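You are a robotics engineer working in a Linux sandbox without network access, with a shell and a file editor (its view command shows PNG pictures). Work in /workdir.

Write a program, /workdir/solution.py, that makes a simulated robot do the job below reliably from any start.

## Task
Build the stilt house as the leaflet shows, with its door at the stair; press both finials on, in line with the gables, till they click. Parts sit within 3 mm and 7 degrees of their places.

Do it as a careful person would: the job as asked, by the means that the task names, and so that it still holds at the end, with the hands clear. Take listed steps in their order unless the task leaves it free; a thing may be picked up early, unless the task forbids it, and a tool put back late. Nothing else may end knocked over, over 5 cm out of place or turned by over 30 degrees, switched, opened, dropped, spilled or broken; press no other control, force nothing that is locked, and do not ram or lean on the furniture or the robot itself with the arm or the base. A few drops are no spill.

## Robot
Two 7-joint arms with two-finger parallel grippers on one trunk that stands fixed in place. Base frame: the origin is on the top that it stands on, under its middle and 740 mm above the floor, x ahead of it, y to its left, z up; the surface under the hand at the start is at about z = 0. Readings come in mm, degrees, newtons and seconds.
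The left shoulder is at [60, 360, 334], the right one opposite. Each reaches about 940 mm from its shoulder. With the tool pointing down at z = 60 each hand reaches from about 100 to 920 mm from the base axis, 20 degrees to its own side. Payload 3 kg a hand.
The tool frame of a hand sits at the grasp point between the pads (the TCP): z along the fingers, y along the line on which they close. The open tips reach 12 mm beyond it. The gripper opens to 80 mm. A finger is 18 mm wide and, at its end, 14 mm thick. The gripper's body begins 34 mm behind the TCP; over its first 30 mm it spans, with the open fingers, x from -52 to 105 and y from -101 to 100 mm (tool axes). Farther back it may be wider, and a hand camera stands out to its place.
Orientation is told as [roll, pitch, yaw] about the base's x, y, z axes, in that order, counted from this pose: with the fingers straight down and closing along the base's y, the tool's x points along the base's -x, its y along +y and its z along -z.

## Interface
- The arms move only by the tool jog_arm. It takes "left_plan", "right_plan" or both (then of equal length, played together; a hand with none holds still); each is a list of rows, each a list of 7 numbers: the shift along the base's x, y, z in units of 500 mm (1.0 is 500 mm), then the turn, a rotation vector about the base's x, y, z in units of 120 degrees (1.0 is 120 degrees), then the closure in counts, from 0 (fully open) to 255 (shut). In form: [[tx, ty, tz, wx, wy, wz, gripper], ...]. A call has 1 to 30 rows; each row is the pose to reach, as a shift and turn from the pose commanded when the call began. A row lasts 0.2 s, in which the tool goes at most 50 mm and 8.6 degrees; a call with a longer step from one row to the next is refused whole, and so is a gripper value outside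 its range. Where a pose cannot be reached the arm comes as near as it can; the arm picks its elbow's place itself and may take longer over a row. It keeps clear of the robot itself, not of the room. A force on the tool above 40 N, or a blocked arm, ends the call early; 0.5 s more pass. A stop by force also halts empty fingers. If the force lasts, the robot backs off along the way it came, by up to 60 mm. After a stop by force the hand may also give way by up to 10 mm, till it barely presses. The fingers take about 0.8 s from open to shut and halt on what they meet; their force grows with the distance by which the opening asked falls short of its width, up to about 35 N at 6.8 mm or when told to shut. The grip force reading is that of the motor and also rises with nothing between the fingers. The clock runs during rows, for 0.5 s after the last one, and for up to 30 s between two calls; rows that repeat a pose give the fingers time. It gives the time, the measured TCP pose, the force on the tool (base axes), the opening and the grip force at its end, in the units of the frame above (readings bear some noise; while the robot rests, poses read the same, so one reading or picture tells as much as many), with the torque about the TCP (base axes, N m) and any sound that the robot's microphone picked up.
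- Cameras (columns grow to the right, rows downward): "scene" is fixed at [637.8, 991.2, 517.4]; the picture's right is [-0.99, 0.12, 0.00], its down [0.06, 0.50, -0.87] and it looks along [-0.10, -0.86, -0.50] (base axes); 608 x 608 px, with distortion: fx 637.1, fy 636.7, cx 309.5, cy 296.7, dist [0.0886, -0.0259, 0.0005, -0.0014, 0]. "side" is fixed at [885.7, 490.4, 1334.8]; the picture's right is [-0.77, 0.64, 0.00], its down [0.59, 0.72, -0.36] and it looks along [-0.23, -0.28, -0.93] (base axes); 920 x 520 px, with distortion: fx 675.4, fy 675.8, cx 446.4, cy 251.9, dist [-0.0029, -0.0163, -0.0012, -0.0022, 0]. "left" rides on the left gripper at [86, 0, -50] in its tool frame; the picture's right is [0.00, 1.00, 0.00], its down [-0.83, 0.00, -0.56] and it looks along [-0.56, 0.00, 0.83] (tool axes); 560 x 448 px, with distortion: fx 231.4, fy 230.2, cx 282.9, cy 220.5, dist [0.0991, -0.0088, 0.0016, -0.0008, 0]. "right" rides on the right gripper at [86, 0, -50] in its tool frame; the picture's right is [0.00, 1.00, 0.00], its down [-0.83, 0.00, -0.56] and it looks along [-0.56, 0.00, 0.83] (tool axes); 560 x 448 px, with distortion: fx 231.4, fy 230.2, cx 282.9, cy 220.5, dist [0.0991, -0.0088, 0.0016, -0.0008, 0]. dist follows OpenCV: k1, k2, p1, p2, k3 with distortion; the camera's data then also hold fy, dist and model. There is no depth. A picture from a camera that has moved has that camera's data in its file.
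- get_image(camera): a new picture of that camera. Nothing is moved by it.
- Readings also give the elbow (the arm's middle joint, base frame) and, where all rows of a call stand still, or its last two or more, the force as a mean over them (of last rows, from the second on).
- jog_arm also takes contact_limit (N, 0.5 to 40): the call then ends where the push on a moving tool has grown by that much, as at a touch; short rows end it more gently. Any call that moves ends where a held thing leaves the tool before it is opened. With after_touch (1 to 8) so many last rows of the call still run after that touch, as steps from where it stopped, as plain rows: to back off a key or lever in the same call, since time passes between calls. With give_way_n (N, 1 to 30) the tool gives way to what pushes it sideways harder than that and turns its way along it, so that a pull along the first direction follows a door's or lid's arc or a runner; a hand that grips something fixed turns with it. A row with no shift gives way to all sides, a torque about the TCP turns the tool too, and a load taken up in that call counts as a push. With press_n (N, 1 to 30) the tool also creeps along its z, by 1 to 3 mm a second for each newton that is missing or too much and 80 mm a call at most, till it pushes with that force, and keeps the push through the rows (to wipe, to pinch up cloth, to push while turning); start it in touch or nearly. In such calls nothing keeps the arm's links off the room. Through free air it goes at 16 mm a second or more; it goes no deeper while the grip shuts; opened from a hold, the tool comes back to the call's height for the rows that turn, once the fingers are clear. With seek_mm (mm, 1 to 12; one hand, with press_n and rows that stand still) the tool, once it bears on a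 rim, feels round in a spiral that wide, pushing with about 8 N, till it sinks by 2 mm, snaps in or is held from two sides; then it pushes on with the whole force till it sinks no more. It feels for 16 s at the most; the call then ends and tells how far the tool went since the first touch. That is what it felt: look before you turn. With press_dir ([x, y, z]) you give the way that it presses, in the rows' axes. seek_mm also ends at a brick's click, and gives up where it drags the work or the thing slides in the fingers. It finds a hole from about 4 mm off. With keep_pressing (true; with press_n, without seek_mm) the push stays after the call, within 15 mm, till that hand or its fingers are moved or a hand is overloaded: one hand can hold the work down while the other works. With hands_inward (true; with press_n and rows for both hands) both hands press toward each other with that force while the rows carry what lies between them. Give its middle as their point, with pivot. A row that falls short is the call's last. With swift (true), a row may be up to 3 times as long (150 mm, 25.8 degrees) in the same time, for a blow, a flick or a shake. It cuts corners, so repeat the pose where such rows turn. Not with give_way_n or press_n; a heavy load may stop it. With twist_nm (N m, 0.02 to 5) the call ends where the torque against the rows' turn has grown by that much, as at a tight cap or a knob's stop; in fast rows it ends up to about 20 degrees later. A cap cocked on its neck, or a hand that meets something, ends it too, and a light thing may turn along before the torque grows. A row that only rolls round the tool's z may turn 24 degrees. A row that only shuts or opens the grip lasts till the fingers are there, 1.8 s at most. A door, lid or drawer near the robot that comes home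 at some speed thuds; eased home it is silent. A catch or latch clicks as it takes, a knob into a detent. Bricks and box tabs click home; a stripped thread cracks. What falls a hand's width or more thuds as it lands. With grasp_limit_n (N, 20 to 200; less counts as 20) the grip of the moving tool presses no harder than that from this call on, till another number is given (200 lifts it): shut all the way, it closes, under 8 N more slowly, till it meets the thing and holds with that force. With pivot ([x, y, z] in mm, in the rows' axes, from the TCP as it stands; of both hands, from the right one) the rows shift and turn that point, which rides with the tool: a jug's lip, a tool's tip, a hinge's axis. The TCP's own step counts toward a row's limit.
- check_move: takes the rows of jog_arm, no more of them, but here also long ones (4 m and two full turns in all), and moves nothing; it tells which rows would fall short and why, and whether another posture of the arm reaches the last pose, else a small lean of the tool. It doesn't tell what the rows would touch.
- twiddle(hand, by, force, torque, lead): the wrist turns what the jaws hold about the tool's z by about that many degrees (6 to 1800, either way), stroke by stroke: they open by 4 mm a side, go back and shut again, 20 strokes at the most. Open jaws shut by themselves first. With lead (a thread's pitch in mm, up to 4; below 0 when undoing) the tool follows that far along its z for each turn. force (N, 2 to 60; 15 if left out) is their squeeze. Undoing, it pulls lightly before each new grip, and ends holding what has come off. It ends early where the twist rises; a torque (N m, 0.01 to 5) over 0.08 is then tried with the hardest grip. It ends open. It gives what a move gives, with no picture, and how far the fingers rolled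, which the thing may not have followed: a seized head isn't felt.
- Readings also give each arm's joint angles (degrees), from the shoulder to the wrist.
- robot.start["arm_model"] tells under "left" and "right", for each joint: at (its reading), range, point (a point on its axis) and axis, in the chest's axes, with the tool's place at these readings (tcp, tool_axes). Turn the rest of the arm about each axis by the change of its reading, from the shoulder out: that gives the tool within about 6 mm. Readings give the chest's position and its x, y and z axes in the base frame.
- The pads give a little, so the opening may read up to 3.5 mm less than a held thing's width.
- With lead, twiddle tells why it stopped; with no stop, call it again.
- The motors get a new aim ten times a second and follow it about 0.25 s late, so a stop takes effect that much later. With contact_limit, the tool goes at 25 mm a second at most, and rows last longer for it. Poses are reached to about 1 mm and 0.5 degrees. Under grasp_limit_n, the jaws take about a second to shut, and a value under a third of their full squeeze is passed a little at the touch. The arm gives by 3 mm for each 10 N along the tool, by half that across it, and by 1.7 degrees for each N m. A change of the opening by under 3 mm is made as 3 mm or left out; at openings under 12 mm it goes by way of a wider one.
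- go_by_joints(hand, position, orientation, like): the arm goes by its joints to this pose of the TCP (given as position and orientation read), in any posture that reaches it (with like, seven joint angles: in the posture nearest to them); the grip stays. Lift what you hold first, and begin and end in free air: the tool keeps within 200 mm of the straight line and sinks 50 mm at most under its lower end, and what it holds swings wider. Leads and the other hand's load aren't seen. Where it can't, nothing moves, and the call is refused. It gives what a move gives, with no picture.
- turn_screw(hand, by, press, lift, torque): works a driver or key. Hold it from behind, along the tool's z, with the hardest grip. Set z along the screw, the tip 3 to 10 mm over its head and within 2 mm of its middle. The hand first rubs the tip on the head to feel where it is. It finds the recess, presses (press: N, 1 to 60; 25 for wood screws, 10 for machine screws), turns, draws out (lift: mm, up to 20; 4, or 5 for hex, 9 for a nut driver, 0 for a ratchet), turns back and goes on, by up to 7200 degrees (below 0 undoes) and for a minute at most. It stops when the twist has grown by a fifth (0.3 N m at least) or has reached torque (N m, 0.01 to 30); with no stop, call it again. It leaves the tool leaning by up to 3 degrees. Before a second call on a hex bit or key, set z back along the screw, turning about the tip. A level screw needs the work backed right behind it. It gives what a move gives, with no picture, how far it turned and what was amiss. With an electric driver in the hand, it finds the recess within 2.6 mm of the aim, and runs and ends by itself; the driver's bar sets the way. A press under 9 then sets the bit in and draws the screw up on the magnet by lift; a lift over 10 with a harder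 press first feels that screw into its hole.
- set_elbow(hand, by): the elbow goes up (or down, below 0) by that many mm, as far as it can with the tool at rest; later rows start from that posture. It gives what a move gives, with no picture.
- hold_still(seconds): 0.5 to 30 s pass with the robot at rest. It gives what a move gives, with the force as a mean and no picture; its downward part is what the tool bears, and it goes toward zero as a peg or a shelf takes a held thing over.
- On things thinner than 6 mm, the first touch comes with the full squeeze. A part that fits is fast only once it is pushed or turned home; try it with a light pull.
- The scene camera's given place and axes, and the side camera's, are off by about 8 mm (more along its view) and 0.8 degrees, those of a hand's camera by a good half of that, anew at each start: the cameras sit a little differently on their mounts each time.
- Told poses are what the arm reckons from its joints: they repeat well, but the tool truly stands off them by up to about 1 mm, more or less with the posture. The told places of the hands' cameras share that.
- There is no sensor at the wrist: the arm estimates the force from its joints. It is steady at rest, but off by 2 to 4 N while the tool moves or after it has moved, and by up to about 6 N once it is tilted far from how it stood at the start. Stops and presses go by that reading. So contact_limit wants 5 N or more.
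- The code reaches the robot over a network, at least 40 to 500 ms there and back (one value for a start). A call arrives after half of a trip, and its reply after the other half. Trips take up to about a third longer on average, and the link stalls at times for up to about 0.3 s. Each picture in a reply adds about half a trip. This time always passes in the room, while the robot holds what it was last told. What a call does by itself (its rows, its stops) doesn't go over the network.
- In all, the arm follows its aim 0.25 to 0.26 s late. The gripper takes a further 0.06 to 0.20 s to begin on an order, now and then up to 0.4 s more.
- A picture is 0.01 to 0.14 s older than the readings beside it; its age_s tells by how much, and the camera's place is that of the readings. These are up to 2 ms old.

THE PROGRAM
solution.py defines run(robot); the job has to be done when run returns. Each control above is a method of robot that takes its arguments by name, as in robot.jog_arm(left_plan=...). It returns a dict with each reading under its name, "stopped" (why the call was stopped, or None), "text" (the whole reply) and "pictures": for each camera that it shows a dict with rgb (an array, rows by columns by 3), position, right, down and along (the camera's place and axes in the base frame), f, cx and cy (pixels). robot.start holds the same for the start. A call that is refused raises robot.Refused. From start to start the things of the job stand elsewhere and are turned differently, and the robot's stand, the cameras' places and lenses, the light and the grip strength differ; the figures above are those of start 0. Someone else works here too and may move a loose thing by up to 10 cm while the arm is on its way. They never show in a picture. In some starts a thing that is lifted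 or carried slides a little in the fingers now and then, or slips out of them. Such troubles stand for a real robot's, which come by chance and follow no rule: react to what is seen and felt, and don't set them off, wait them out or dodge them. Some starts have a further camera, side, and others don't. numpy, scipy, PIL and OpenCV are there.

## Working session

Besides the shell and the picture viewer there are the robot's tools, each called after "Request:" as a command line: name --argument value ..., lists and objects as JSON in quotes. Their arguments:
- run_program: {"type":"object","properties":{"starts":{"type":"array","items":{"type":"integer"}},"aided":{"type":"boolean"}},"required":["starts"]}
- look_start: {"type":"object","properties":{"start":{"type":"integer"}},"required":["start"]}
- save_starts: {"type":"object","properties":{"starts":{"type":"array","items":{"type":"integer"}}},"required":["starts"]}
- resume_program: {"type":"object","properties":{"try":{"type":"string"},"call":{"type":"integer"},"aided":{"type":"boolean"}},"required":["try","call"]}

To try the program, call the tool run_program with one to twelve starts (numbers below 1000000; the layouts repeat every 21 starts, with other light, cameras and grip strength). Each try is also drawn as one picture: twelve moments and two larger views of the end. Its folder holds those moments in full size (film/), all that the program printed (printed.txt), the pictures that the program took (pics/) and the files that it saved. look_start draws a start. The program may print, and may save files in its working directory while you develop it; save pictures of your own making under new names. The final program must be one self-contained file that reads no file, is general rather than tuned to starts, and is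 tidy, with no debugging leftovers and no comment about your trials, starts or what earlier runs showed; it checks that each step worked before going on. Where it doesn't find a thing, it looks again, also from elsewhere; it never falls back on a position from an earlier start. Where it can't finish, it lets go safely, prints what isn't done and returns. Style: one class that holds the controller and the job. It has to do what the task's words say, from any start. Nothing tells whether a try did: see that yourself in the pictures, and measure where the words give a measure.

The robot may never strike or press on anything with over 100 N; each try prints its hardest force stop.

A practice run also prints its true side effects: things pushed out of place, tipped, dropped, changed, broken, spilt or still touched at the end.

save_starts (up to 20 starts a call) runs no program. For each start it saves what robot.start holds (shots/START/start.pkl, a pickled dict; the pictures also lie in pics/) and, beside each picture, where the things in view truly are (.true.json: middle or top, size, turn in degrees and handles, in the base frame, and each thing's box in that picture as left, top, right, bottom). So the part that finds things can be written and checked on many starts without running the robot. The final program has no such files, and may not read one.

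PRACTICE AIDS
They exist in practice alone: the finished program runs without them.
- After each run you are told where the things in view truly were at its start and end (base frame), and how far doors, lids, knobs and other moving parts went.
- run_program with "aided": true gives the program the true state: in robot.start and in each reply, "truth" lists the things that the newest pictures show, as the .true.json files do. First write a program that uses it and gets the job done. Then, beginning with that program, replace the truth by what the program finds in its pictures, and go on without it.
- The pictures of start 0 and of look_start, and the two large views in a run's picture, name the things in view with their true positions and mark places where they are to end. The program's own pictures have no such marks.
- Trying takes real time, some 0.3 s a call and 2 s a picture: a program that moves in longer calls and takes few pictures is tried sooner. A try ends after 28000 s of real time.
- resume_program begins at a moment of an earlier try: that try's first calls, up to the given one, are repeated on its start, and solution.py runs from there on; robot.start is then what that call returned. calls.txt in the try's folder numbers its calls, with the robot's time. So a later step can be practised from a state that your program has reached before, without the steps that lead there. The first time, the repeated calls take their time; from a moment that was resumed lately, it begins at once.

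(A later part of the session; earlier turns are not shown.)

```bash
cd /workdir/dev; export OMP_NUM_THREADS=1; python t17.py 4 9 goal; python t17.py 4 10 goal; python t15.py 4 12; cat t15.py | head -20
```

```text
jar [697. 369.  16.] seat [452. 101.  13.]
   board 71 
   door wall 569 
   floor 21 
   gable 6 
   l link leaflet 3 [(-43, 20, 18), (-43, 20, 25), (-43, 20, 44)]
   l no ik 1 [(152, 40, 43)]
   l strain 7 [(167, 40, 11), (167, 40, 20), (167, 40, 29), (167, 45, 29), (-178, 40, 30)]
   leaflet 138 
   r link leaflet 6 [(167, 40, 11), (167, 40, 20), (167, 40, 29), (167, 45, 29), (152, 40, 43)]
   r strain 5 [(-43, 20, 18), (-43, 20, 25), (-178, 40, 30), (-43, 20, 44), (-178, 40, 51)]
   table 48 
stair [701. 544.  28.] seat [481. 139.  13.]
   board 19 
   door wall 77 
   floor 7 
   gable 2 
   jar 10 
   l OK 2 [(152, 20, 161), (152, 10, 189)]
   l link leaflet 2 [(152, 20, 124), (152, 20, 145)]
   l no ik 9 [(-28, 40, 37), (152, 50, 37), (-28, 50, 37), (152, 40, 41), (-28, 40, 41)]
   l strain 4 [(-28, 30, 36), (-28, 30, 42), (152, 30, 248), (152, 30, 288)]
   leaflet 17 
   r OK 6 [(152, 20, 124), (152, 20, 145), (152, 20, 161), (152, 10, 189), (152, 30, 248)]
   r link leaflet 5 [(152, 50, 37), (152, 40, 41), (152, 50, 46), (152, 40, 52), (152, 40, 73)]
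   r strain 6 [(-28, 30, 36), (-28, 40, 37), (-28, 50, 37), (-28, 40, 41), (-28, 30, 42)]
   table 4 
4 1s [('boar', 529.0, 114.0), ('stai', 701.0, 544.0), ('jar', 697.0, 369.0), ('fini', 351.0, 332.0), ('fini', 305.0, 346.0)]
12 0s [('boar', 509.0, 115.0), ('stai', 526.0, 585.0), ('jar', 471.0, 539.0), ('fini', 260.0, 304.0), ('fini', 664.0, 470.0)]
from fake3 import *
import cv2
def top(b):
    im=np.full((420,560,3),255,np.uint8); px=lambda P:np.int32((np.array([750,800])-P[:,1::-1])*0.5)
    for t in sorted(b.things,key=lambda t:b.middle(t)[2]):
        P=b.carry(t.pose,t.shape.edges[:,:3])
        for p,z in zip(px(P),P[:,2]): cv2.circle(im,tuple(map(int,p)),0,(255,0,0) if t.kind in('finial','jar') else (0,int(max(0,200-2*z)),int(min(255,2*z))),-1)
    for x,y,z,r in b.feet[[0,5]]: cv2.circle(im,tuple(map(int,px(np.array([[x,y]]))[0])),int(r/2),(0,0,0),1)
    return im
ims=[]
for a in sys.argv[1:]:
    t0=time.time(); b=made(int(a)); print(a,f'{time.time()-t0:.0f}s',[(t.kind[:4],*b.middle(t)[:2].round().tolist()) for t in b.things if t.kind in('jar','finial','stair','board')],flush=True); ims.append(top(b))
mosaic(ims,'/workdir/v/a.png',cols=min(2,len(ims)),labels=sys.argv[1:])
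```

View /workdir/v/a.png

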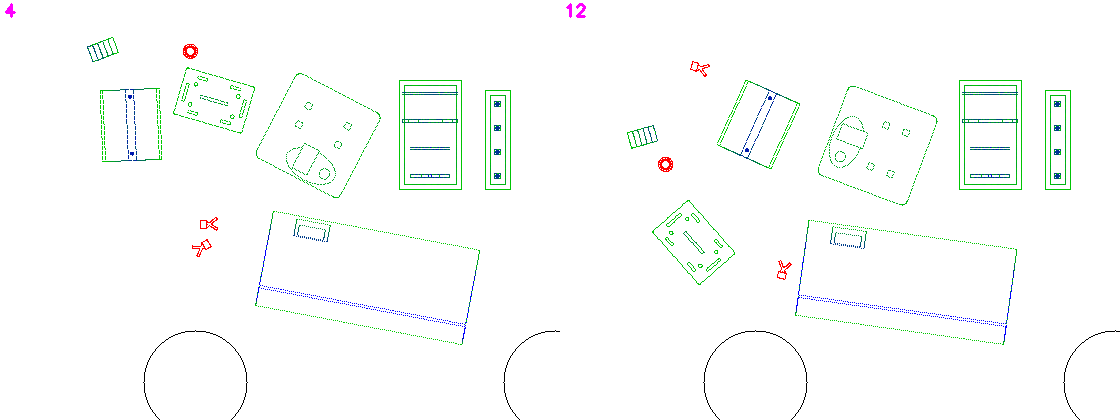

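```bash
cd /workdir/dev; export OMP_NUM_THREADS=1; cat > t18.py <<'EOF'
from t17 import *
b=built(4,9); seat=b.seats[9]; th=b.candidates(seat)[0]; things=b.standing(th); pose=b.goals(seat)[0]
for yaw in list(range(-70,-10,5))+list(range(130,200,5)):
  for lean in range(10,56,5):
    for back in (5,):
      tool=b.pose(pose[:3,3]+(0,0,20),(0,0,yaw))
      for sg in (1,-1):
        t=tool@b.pose(turn=(0,sg*lean,0))@b.TOOL_DOWN@b.pose((0,0,-back))
        g=min(b.hand_gap(b.over(t,h),35,things,10) for h in (0,12,30,60))
        if g<2: continue
        o=[]
        for a in b.arms.values():
            j=b.posture_for(a,t)
            if j is None: o.append('noik'); continue
            st=b.changed(a,tool=t,joints=j); strain=(14-abs(a.limits[6]-j[6]).min(),abs(j[2])-40,abs(j[4])-120)
            o.append(f'{a.name[0]} lee{b.leeway(a,j):.0f} st{max(strain):.0f}/{np.argmax(strain)} link{b.link_gap(st,things):.0f}')
        print(yaw,sg*lean,f'g{g:.0f}',*o,sep=' | ')
EOF
python t18.py
```

```text
-45 | -20 | g3 | l lee17 st-19/1 link-3 | r lee2 st12/0 link14
-40 | -15 | g4 | l lee24 st-33/1 link3 | r lee9 st5/0 link23
-40 | -20 | g3 | l lee16 st-28/1 link-11 | r lee4 st10/0 link15
-35 | -15 | g5 | l lee24 st-38/1 link-4 | r lee14 st0/0 link21
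-30 | -15 | g4 | l lee24 st-36/1 link-8 | r lee18 st-4/0 link20
-25 | -15 | g2 | l lee25 st-31/1 link-12 | r lee23 st-9/0 link18
-15 | -15 | g2 | l lee26 st-23/1 link-13 | r lee32 st-18/0 link16
155 | 40 | g3 | noik | r lee58 st-20/1 link-15
160 | 40 | g4 | noik | r lee58 st-18/1 link-12
165 | 40 | g5 | noik | r lee58 st-15/1 link-7
170 | 40 | g5 | l lee2 st42/2 link-5 | r lee55 st-11/1 link-5
170 | 45 | g5 | l lee17 st27/2 link-26 | r lee57 st-10/1 link-26
175 | 40 | g5 | l lee16 st28/2 link-4 | r lee50 st-7/1 link-4
180 | 40 | g5 | l lee33 st6/2 link-2 | r lee43 st-2/1 link-2
```

```bash
cd /workdir/dev; export OMP_NUM_THREADS=1 OPENBLAS_NUM_THREADS=1; python - <<'EOF'
from ed import *
sub('p2_','step=step, hooks=hooks, grasps=None,','step=step, hooks=hooks, grasps=None, grasp_step=10,')
sub('p8_','holds = [(angle, (0, 0, -back)) for angle in range(0, 360, 10) for back in backs]','holds = [(angle, (0, 0, -back))\n                         for angle in range(0, 360, shape.grasp_step) for back in backs]')
sub('p92','''        seat.mishaps += 3
''','''        seat.mishaps += 3
        things[0].shape.grasps, things[0].shape.grasp_step = None, 5
''')
sub('p92','''        """A part for a seat and a plan for it, after making way for it if need be."""
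''','''        """A part for a seat and a plan for it, after making way for it if need be.

        If there is none, the part is looked at anew, and grips at finer steps are tried next time.
        """
''')
EOF
./build.sh dev ""; (echo 4 $(seq 44 100) | tr ' ' '\n' | xargs -P2 -n1 timeout 900 python fake3.py > /tmp/f3.out 2>&1 &) ; sleep 570; cat /tmp/f3.out
```

```text
44 ok 34s stai.A 
45 ok 31s  
46 ok 35s  !reach left v314/362 
47 ok 32s  
48 ok 39s stai.A fini.A 
49 ok 43s fini.A 
```

```bash
sleep 575; wc -l /tmp/f3.out
```

```text
13 /tmp/f3.out
```

```bash
sleep 400; wc -l /tmp/f3.out; grep -v -E '^[0-9]+ ok [0-9]+s( [a-z]+ ?\.A)* *$' /tmp/f3.out; pgrep -f fake3 | wc -l
```

```text
23 /tmp/f3.out
46 ok 35s  !reach left v314/362 
4 ok 758s stai.A the jar cannot be gripped. the stair cannot be gripped. 
52 ok 30s stai.A !arms 5 !arms 5 !arms 5 
55 ok 36s fini.A !reach left !reach left !reach left !reach left !reach left v312/359 the floor is not felt where it was seen. the floor is not felt where it was seen. 
58 ok 50s fini.A the finial cannot be gripped. 
57 ok 288s stai.A the jar cannot be gripped. 
63 ok 42s stai.A !arms 4 !arms 4 !arms 4 !arms 4 
66 ok 31s  !arms -1 !arms -1 !arms -1 
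5
```

```bash
cd /workdir/dev; export OMP_NUM_THREADS=1 OPENBLAS_NUM_THREADS=1; cat > t19.py <<'EOF'
from fake3 import *
class L(list):
    def append(s,x):
        if x[0]=='!': x+=' <'+'<'.join(f.name for f in traceback.extract_stack()[-3:-9:-1])+' '+' '.join(f'{a.name[0]}{a.tool[:3,3]} j{a.joints}' for a in b.arms.values())
        print(x); super().append(x)
b=made(int(sys.argv[1])); faked(b,L()); b.build()
EOF
for s in 66 55 63 46; do echo "-- $s"; timeout 130 python t19.py $s | grep -B1 '^!' | cut -c1-260 | head -8; done
```

```text
-- 66
fini l 0/0 c2
!arms -1 <glide<press_on<work_on<build<<module> l[517.  66. 217.] j[ 50.   8. -17. 127.   3.  45.  41.] r[517. -83. 284.] j[  14.   -3.    9.  135.   62.   47. -111.]
!arms -1 <press_on<work_on<build<<module> l[517.  66. 217.] j[ 50.   8. -17. 127.   3.  45.  41.] r[517. -83. 284.] j[  14.   -3.    9.  135.   62.   47. -111.]
!arms -1 <set_opening<release<press_on<work_on<build<<module> l[517.  66. 217.] j[ 50.   8. -17. 127.   3.  45.  41.] r[517. -83. 284.] j[  14.   -3.    9.  135.   62.   47. -111.]
-- 55
stil r 0/0 c12
!reach left <close_on<co<grip<g<pick<fill l[318. 467. 134.] j[-21. -18.  -3. 172.   5.  36.  19.] r[602. -93. 188.] j[   4.   19.   16.  121.   61.   43. -119.]
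--
SEEK
!reach left <close_on<co<grip<g<pick<fill l[318. 467. 134.] j[ -24.  -18.    1.  172.    7.   36. -163.] r[602. -93. 188.] j[   4.   19.   16.  121.   61.   43. -119.]
--
floo l 10/10 c39
!reach left <lift<pick<fill<work_on<build<<module> l[318. 467.  24.] j[-25.  12.   5. 168.  21.  10.   6.] r[602. -93. 188.] j[   4.   19.   16.  121.   61.   43. -119.]
-- 63
fini l 0/0 c1
!arms 4 <glide<press_on<work_on<build<<module> l[463. 150. 217.] j[ 18.  -6.  10. 144.   2.  42.  87.] r[591.  75. 299.] j[  21.   44.   12.   63.   30.   96. -121.]
!arms 4 <press_on<work_on<build<<module> l[463. 150. 217.] j[ 18.  -6.  10. 144.   2.  42.  87.] r[591.  75. 299.] j[  21.   44.   12.   63.   30.   96. -121.]
!arms 4 <set_opening<release<press_on<work_on<build<<module> l[463. 150. 217.] j[ 18.  -6.  10. 144.   2.  42.  87.] r[591.  75. 299.] j[  21.   44.   12.   63.   30.   96. -121.]
!arms 4 <lift<release<press_on<work_on<build<<module> l[463. 150. 257.] j[ 18. -10.  10. 142.   2.  48.  86.] r[591.  75. 299.] j[  21.   44.   12.   63.   30.   96. -121.]
-- 46
floo l 10/10 c11
!reach left <lift<pick<fill<work_on<build<<module> l[311. 489.  24.] j[-28.  13.   7. 166.  46.  10.  11.] r[437. -85. 188.] j[  40.   -3.   -4.  150.  103.   23. -130.]
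```

```bash
cd /workdir/dev; cat /tmp/f3.out | tail -n +24; pkill -f xargs; pkill -f fake3; export OMP_NUM_THREADS=1 OPENBLAS_NUM_THREADS=1; python - <<'EOF'
from ed import *
sub('p8_','''        It keeps clear of the working arm's stances in that access and in the others.
''','''        It keeps clear of the working arm's stances in that access, and of some others.
''')
sub('p8_','''        stances = [stance for each in (access, *others) for stance in (each.low, each.top)]
''','''        stances = [access.low, access.top, *others]
''')
sub('p92','seat.entry + 7, plan.pick)','seat.entry + 7, plan.pick.low, plan.pick.top)')
sub('p91','''        self.post_watcher(finial, plan.pick, 0)
''','''        turning = self.following(plan.pick.low, self.line(plan.pick.low.tool, plan.place.low.tool))
        self.post_watcher(finial, plan.pick, 0, *turning, plan.place.top)
''')
EOF
./build.sh dev ""; echo 66 63 52 7 | tr ' ' '\n' | xargs -P2 -n1 timeout 400 python fake3.py; cat logs.py
```

```text
68 FAIL the finial cannot be gripped 219s fini.A the finial cannot be gripped. the finial cannot be gripped. 
69 ok 55s fini.A 
66 ok 29s  
63 ok 38s stai.A 
52 ok 30s stai.A 
7 ok 41s stai.A fini.A fini.A 
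def _fill(s, seat, *a, **k): checkpoint(s, f'{s.robot.n}'); print(f'== {seat.kind} {seat.number} @call {s.robot.n} t={s.robot.clock:.0f}')
wrap('work_on', before=_fill)
def _find(s, r, c, kind, views, rests, near=None, level=True):
    print(f'{kind[:6]} {r[1]:.2f}', r[0] and s.middle(r[0]).round().astype(int), end='; ') if not near else print(f'   find level={level} {r[1]:.2f}', r[0] and (s.middle(r[0]).round(), r[0].pose[:3, 2].round(2).tolist()))
wrap('find', _find)
wrap('take_stock', lambda s, r, c: print('\neyes', *[dd(s, np.eye(4), a.eye) for a in s.arms.values()]))
wrap('search_about', lambda s, r, *a, **k: setattr(s, 'm', r))
wrap('approach', before=lambda s, r: print(' plan', f'{r.arm.name} c{r.cost:.0f} w{r.grasp.width} lean {s.lean(r.pick.low.tool,(0,0,-1)):.0f}/{s.lean(r.place.low.tool,(0,0,-1)):.0f} open {r.pick.low.opening:.0f}/{r.place.low.opening:.0f}'))
wrap('confirm', lambda s, r, c, t, *a: print(f' [{s.robot.n}] confirm m{s.m:.2f}', dd(s, c, t.pose)), lambda s, t, *a: t.pose)
def _load(s, r, c, arm, views, base=None):
    m = s.m; s.merit(arm.load, views); print(f' [{s.robot.n}] load m{m:.2f}/{s.m:.2f} s{r[1]:.0f}', dd(s, c[0], arm.grasp), 'base', base and dd(s, c[1], base.pose), 'vis', [int(s.visible_edges(v, arm.load, s.things)[3].sum()) for v in views])
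wrap('measure_load', _load, lambda s, arm, views, base=None: (arm.grasp, base and base.pose))
wrap('lower', lambda s, r, c, arm, goal, *a: print(f' lower {r:.1f} F', arm.force, 'off', s.difference(goal, arm.tool @ arm.grasp)[0]))
wrap('rub_in', lambda s, r, c, arm, h, radius: print(f'  rub {radius} {h:.1f} -> {r:.1f}'))
wrap('put_down', lambda s, r, c, plan: print(' put down', plan.pose[:3, 3]))
wrap('check_seat', lambda s, r, c, arm, t: print(f' [{s.robot.n}] seat m{s.m:.2f}', dd(s, t.seat.base.pose @ t.seat.pose @ min(t.shape.twins, key=lambda w: abs(s.twist(t.seat.base.pose @ t.seat.pose @ w, t.pose))), t.pose)))
wrap('jog', lambda s, r, c, arm, poses, **k: k.get('press_n', 0) > 3 and print(f' press {k["press_n"]} F', arm.force, (arm.tool - c)[:3, 3], arm.opening, s.clicked, 'z %.1f' % c[2, 3]), lambda s, arm, *a, **k: arm.tool)
def _miss(s, t): print(f' [{s.robot.n}] MISS {t.kind} by {sys._getframe(2).f_code.co_name} m{getattr(s, "m", 0):.2f} at', s.middle(t), 'held' if s.holder(t) else '')
wrap('miss', before=_miss)
wrap('find_missing', before=lambda s: s.missing and checkpoint(s, f'{s.robot.n}'))
wrap('best_place', lambda s, r, c, t, views, d: print(f'  [{s.robot.n}] best place {t.kind} m{r[1]:.2f} views {len(views)}', s.middle(r[0]), r[0].pose[:3, 2].round(2).tolist()))
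wrap('inspect', before=lambda s: print(f'== inspect @call {s.robot.n} t={s.robot.clock:.0f}'))
wrap('check_things', before=lambda s, things, views: print('  check', *[f'{t.kind[:4]} {s.merit(t, views):.2f}/{sum(s.visible_edges(v, t, s.things)[3].sum() for v in views):.0f}' for t in things]))

def _arm_drop(s, r, c, t, plan):
    if not isinstance(s.robot, Rec): return
    if not hasattr(s, 'dice'): s.dice = np.random.default_rng(int(abs(s.start0['left_position'][0]) * 10) + globals().get('SEED', 0)); s.dropped = []
    s.robot.fuse = None
    if plan.grasp.width != 4 and s.dice.random() < globals().get('DROPS', {}).get(t.kind, 0) and len(s.dropped) < globals().get('MOST', 99) and (t.kind not in s.dropped or globals().get('AGAIN')):
        s.dropped.append(t.kind); s.robot.fuse = [plan.arm.name, s.dice.uniform(30, 300), plan.grasp.width]
wrap('grip', _arm_drop)
wrap('measure_roof', lambda s, r, c, *a: print('  roof slip', s.of_kind('roof')[0].seat and s.roof_slip()))

wrap('hand_over', before=lambda s, p: print(f' [{s.robot.n}] hand over {p.first.arm.name} w{p.first.grasp.width:.0f} > w{p.second.grasp.width:.0f}'))
wrap('drag', before=lambda s, t, p: print('  hook z', p.pick.low.tool[2, 3]) or print(f' [{s.robot.n}] drag {t.kind} from', s.middle(t), 'by', (p.place.low.tool - p.pick.low.tool)[:3, 3]))
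def go_on(s):
    s.things += s.missing; s.missing = []; s.seats = s.make_seats(); s.make_seats = lambda: s.seats
    for _ in range(globals().get('STEPS', 1)):
        seat = s.open_seats()[0]
        while any(x is seat for x in s.open_seats()): s.work_on(s.open_seats()[0])
```

```bash
cd /workdir; ls runs/035_start159/cp_*; head -3 runs/035_start159/calls.txt; sed -n 122,126p runs/035_start159/calls.txt | cut -c1-120; dev/build.sh dev "RESUME='035_start159/cp_123'\nMAIN=go_on\nSTEPS=1"
```

```text
runs/035_start159/cp_123.pkl
runs/035_start159/cp_133.pkl
runs/035_start159/cp_164.pkl
runs/035_start159/cp_34.pkl
runs/035_start159/cp_58.pkl
runs/035_start159/cp_78.pkl
runs/035_start159/cp_87.pkl
runs/035_start159/cp_99.pkl
1 1.9 s jog_arm
2 2.0 s get_image
3 5.0 s jog_arm
122 221.5 s get_image
123 221.6 s get_image
124 224.2 s jog_arm
125 227.4 s jog_arm
126 228.6 s go_by_joints
```

Request:
resume_program --try "035_start159" --call 123

```text
start 159: the program ran to its end; ended at 378 s after 82 calls; force stops 0; side effects: none; picture: runs/036_start159/film.png
truly, at the start (base frame, mm): garden board middle [561.0, 109.0, 9.0], turned -83.0 degrees; stilt middle [592.0, -245.0, 42.0], turned 90.0 degrees; stilt middle [544.0, -245.0, 42.0], turned 90.0 degrees; stilt middle [496.0, -245.0, 42.0], turned 90.0 degrees; stilt middle [448.0, -245.0, 42.0], turned 90.0 degrees; house floor middle [649.0, 366.0, 18.0], turned -20.0 degrees; window wall middle [558.0, -110.0, 37.0], turned 90.0 degrees; door wall middle [613.0, -110.0, 37.0], turned 90.0 degrees; gable middle [503.0, -110.0, 58.0], turned 90.0 degrees; gable middle [448.0, -110.0, 58.0], turned 90.0 degrees; tiled stair middle [673.0, 577.0, 29.0], turned -141.0 degrees; model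 jar middle [547.0, 532.0, 17.0], turned -144.0 degrees; house roof middle [464.0, 315.0, 45.0], turned 89.0 degrees; crossed finial middle [260.0, 480.0, 8.0], turned -63.0 degrees; crossed finial middle [329.0, 377.0, 8.0], turned -157.0 degrees
truly, at the end (base frame, mm): garden board middle [563.0, 110.0, 9.0], turned -83.0 degrees; stilt middle [601.0, 159.0, 42.0], turned 98.0 degrees; stilt middle [612.0, 72.0, 42.0], turned 98.0 degrees; stilt middle [571.0, 66.0, 42.0], turned -173.0 degrees; stilt middle [559.0, 154.0, 42.0], turned 98.0 degrees; house floor middle [649.0, 366.0, 18.0], turned -20.0 degrees; window wall middle [558.0, -110.0, 37.0], turned 90.0 degrees; door wall middle [613.0, -110.0, 37.0], turned 90.0 degrees; gable middle [503.0, -110.0, 58.0], turned 90.0 degrees; gable middle [448.0, -110.0, 58.0], turned 90.0 degrees; tiled stair middle [673.0, 577.0, 29.0], turned -141.0 degrees; model jar middle [547.0, 532.0, 17.0], turned -144.0 degrees; house roof middle [464.0, 315.0, 45.0], turned 89.0 degrees; crossed finial middle [260.0, 480.0, 8.0], turned -63.0 degrees; crossed finial middle [329.0, 377.0, 8.0], turned -157.0 degrees; leaflet middle [207.0, 30.0, 133.0], turned 97.0 degrees
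Trying again: the stilt had to be laid down askew.
END clock 378 cpu 17 real 162 calls 82
MISHAPS [('stilt', 1)] OPEN ['floor', 'window wall', 'door wall', 'gable', 'gable', 'jar', 'stair', 'roof', 'finial', 'finial']
```

```bash
cd /workdir
dev/build.sh dev "DROPS={'stilt':.2,'floor':.2,'window wall':.3,'door wall':.3,'gable':.2,'jar':.6,'stair':.6,'roof':.4,'finial':.4}\nMOST=6"
```

```text
(no output)
```

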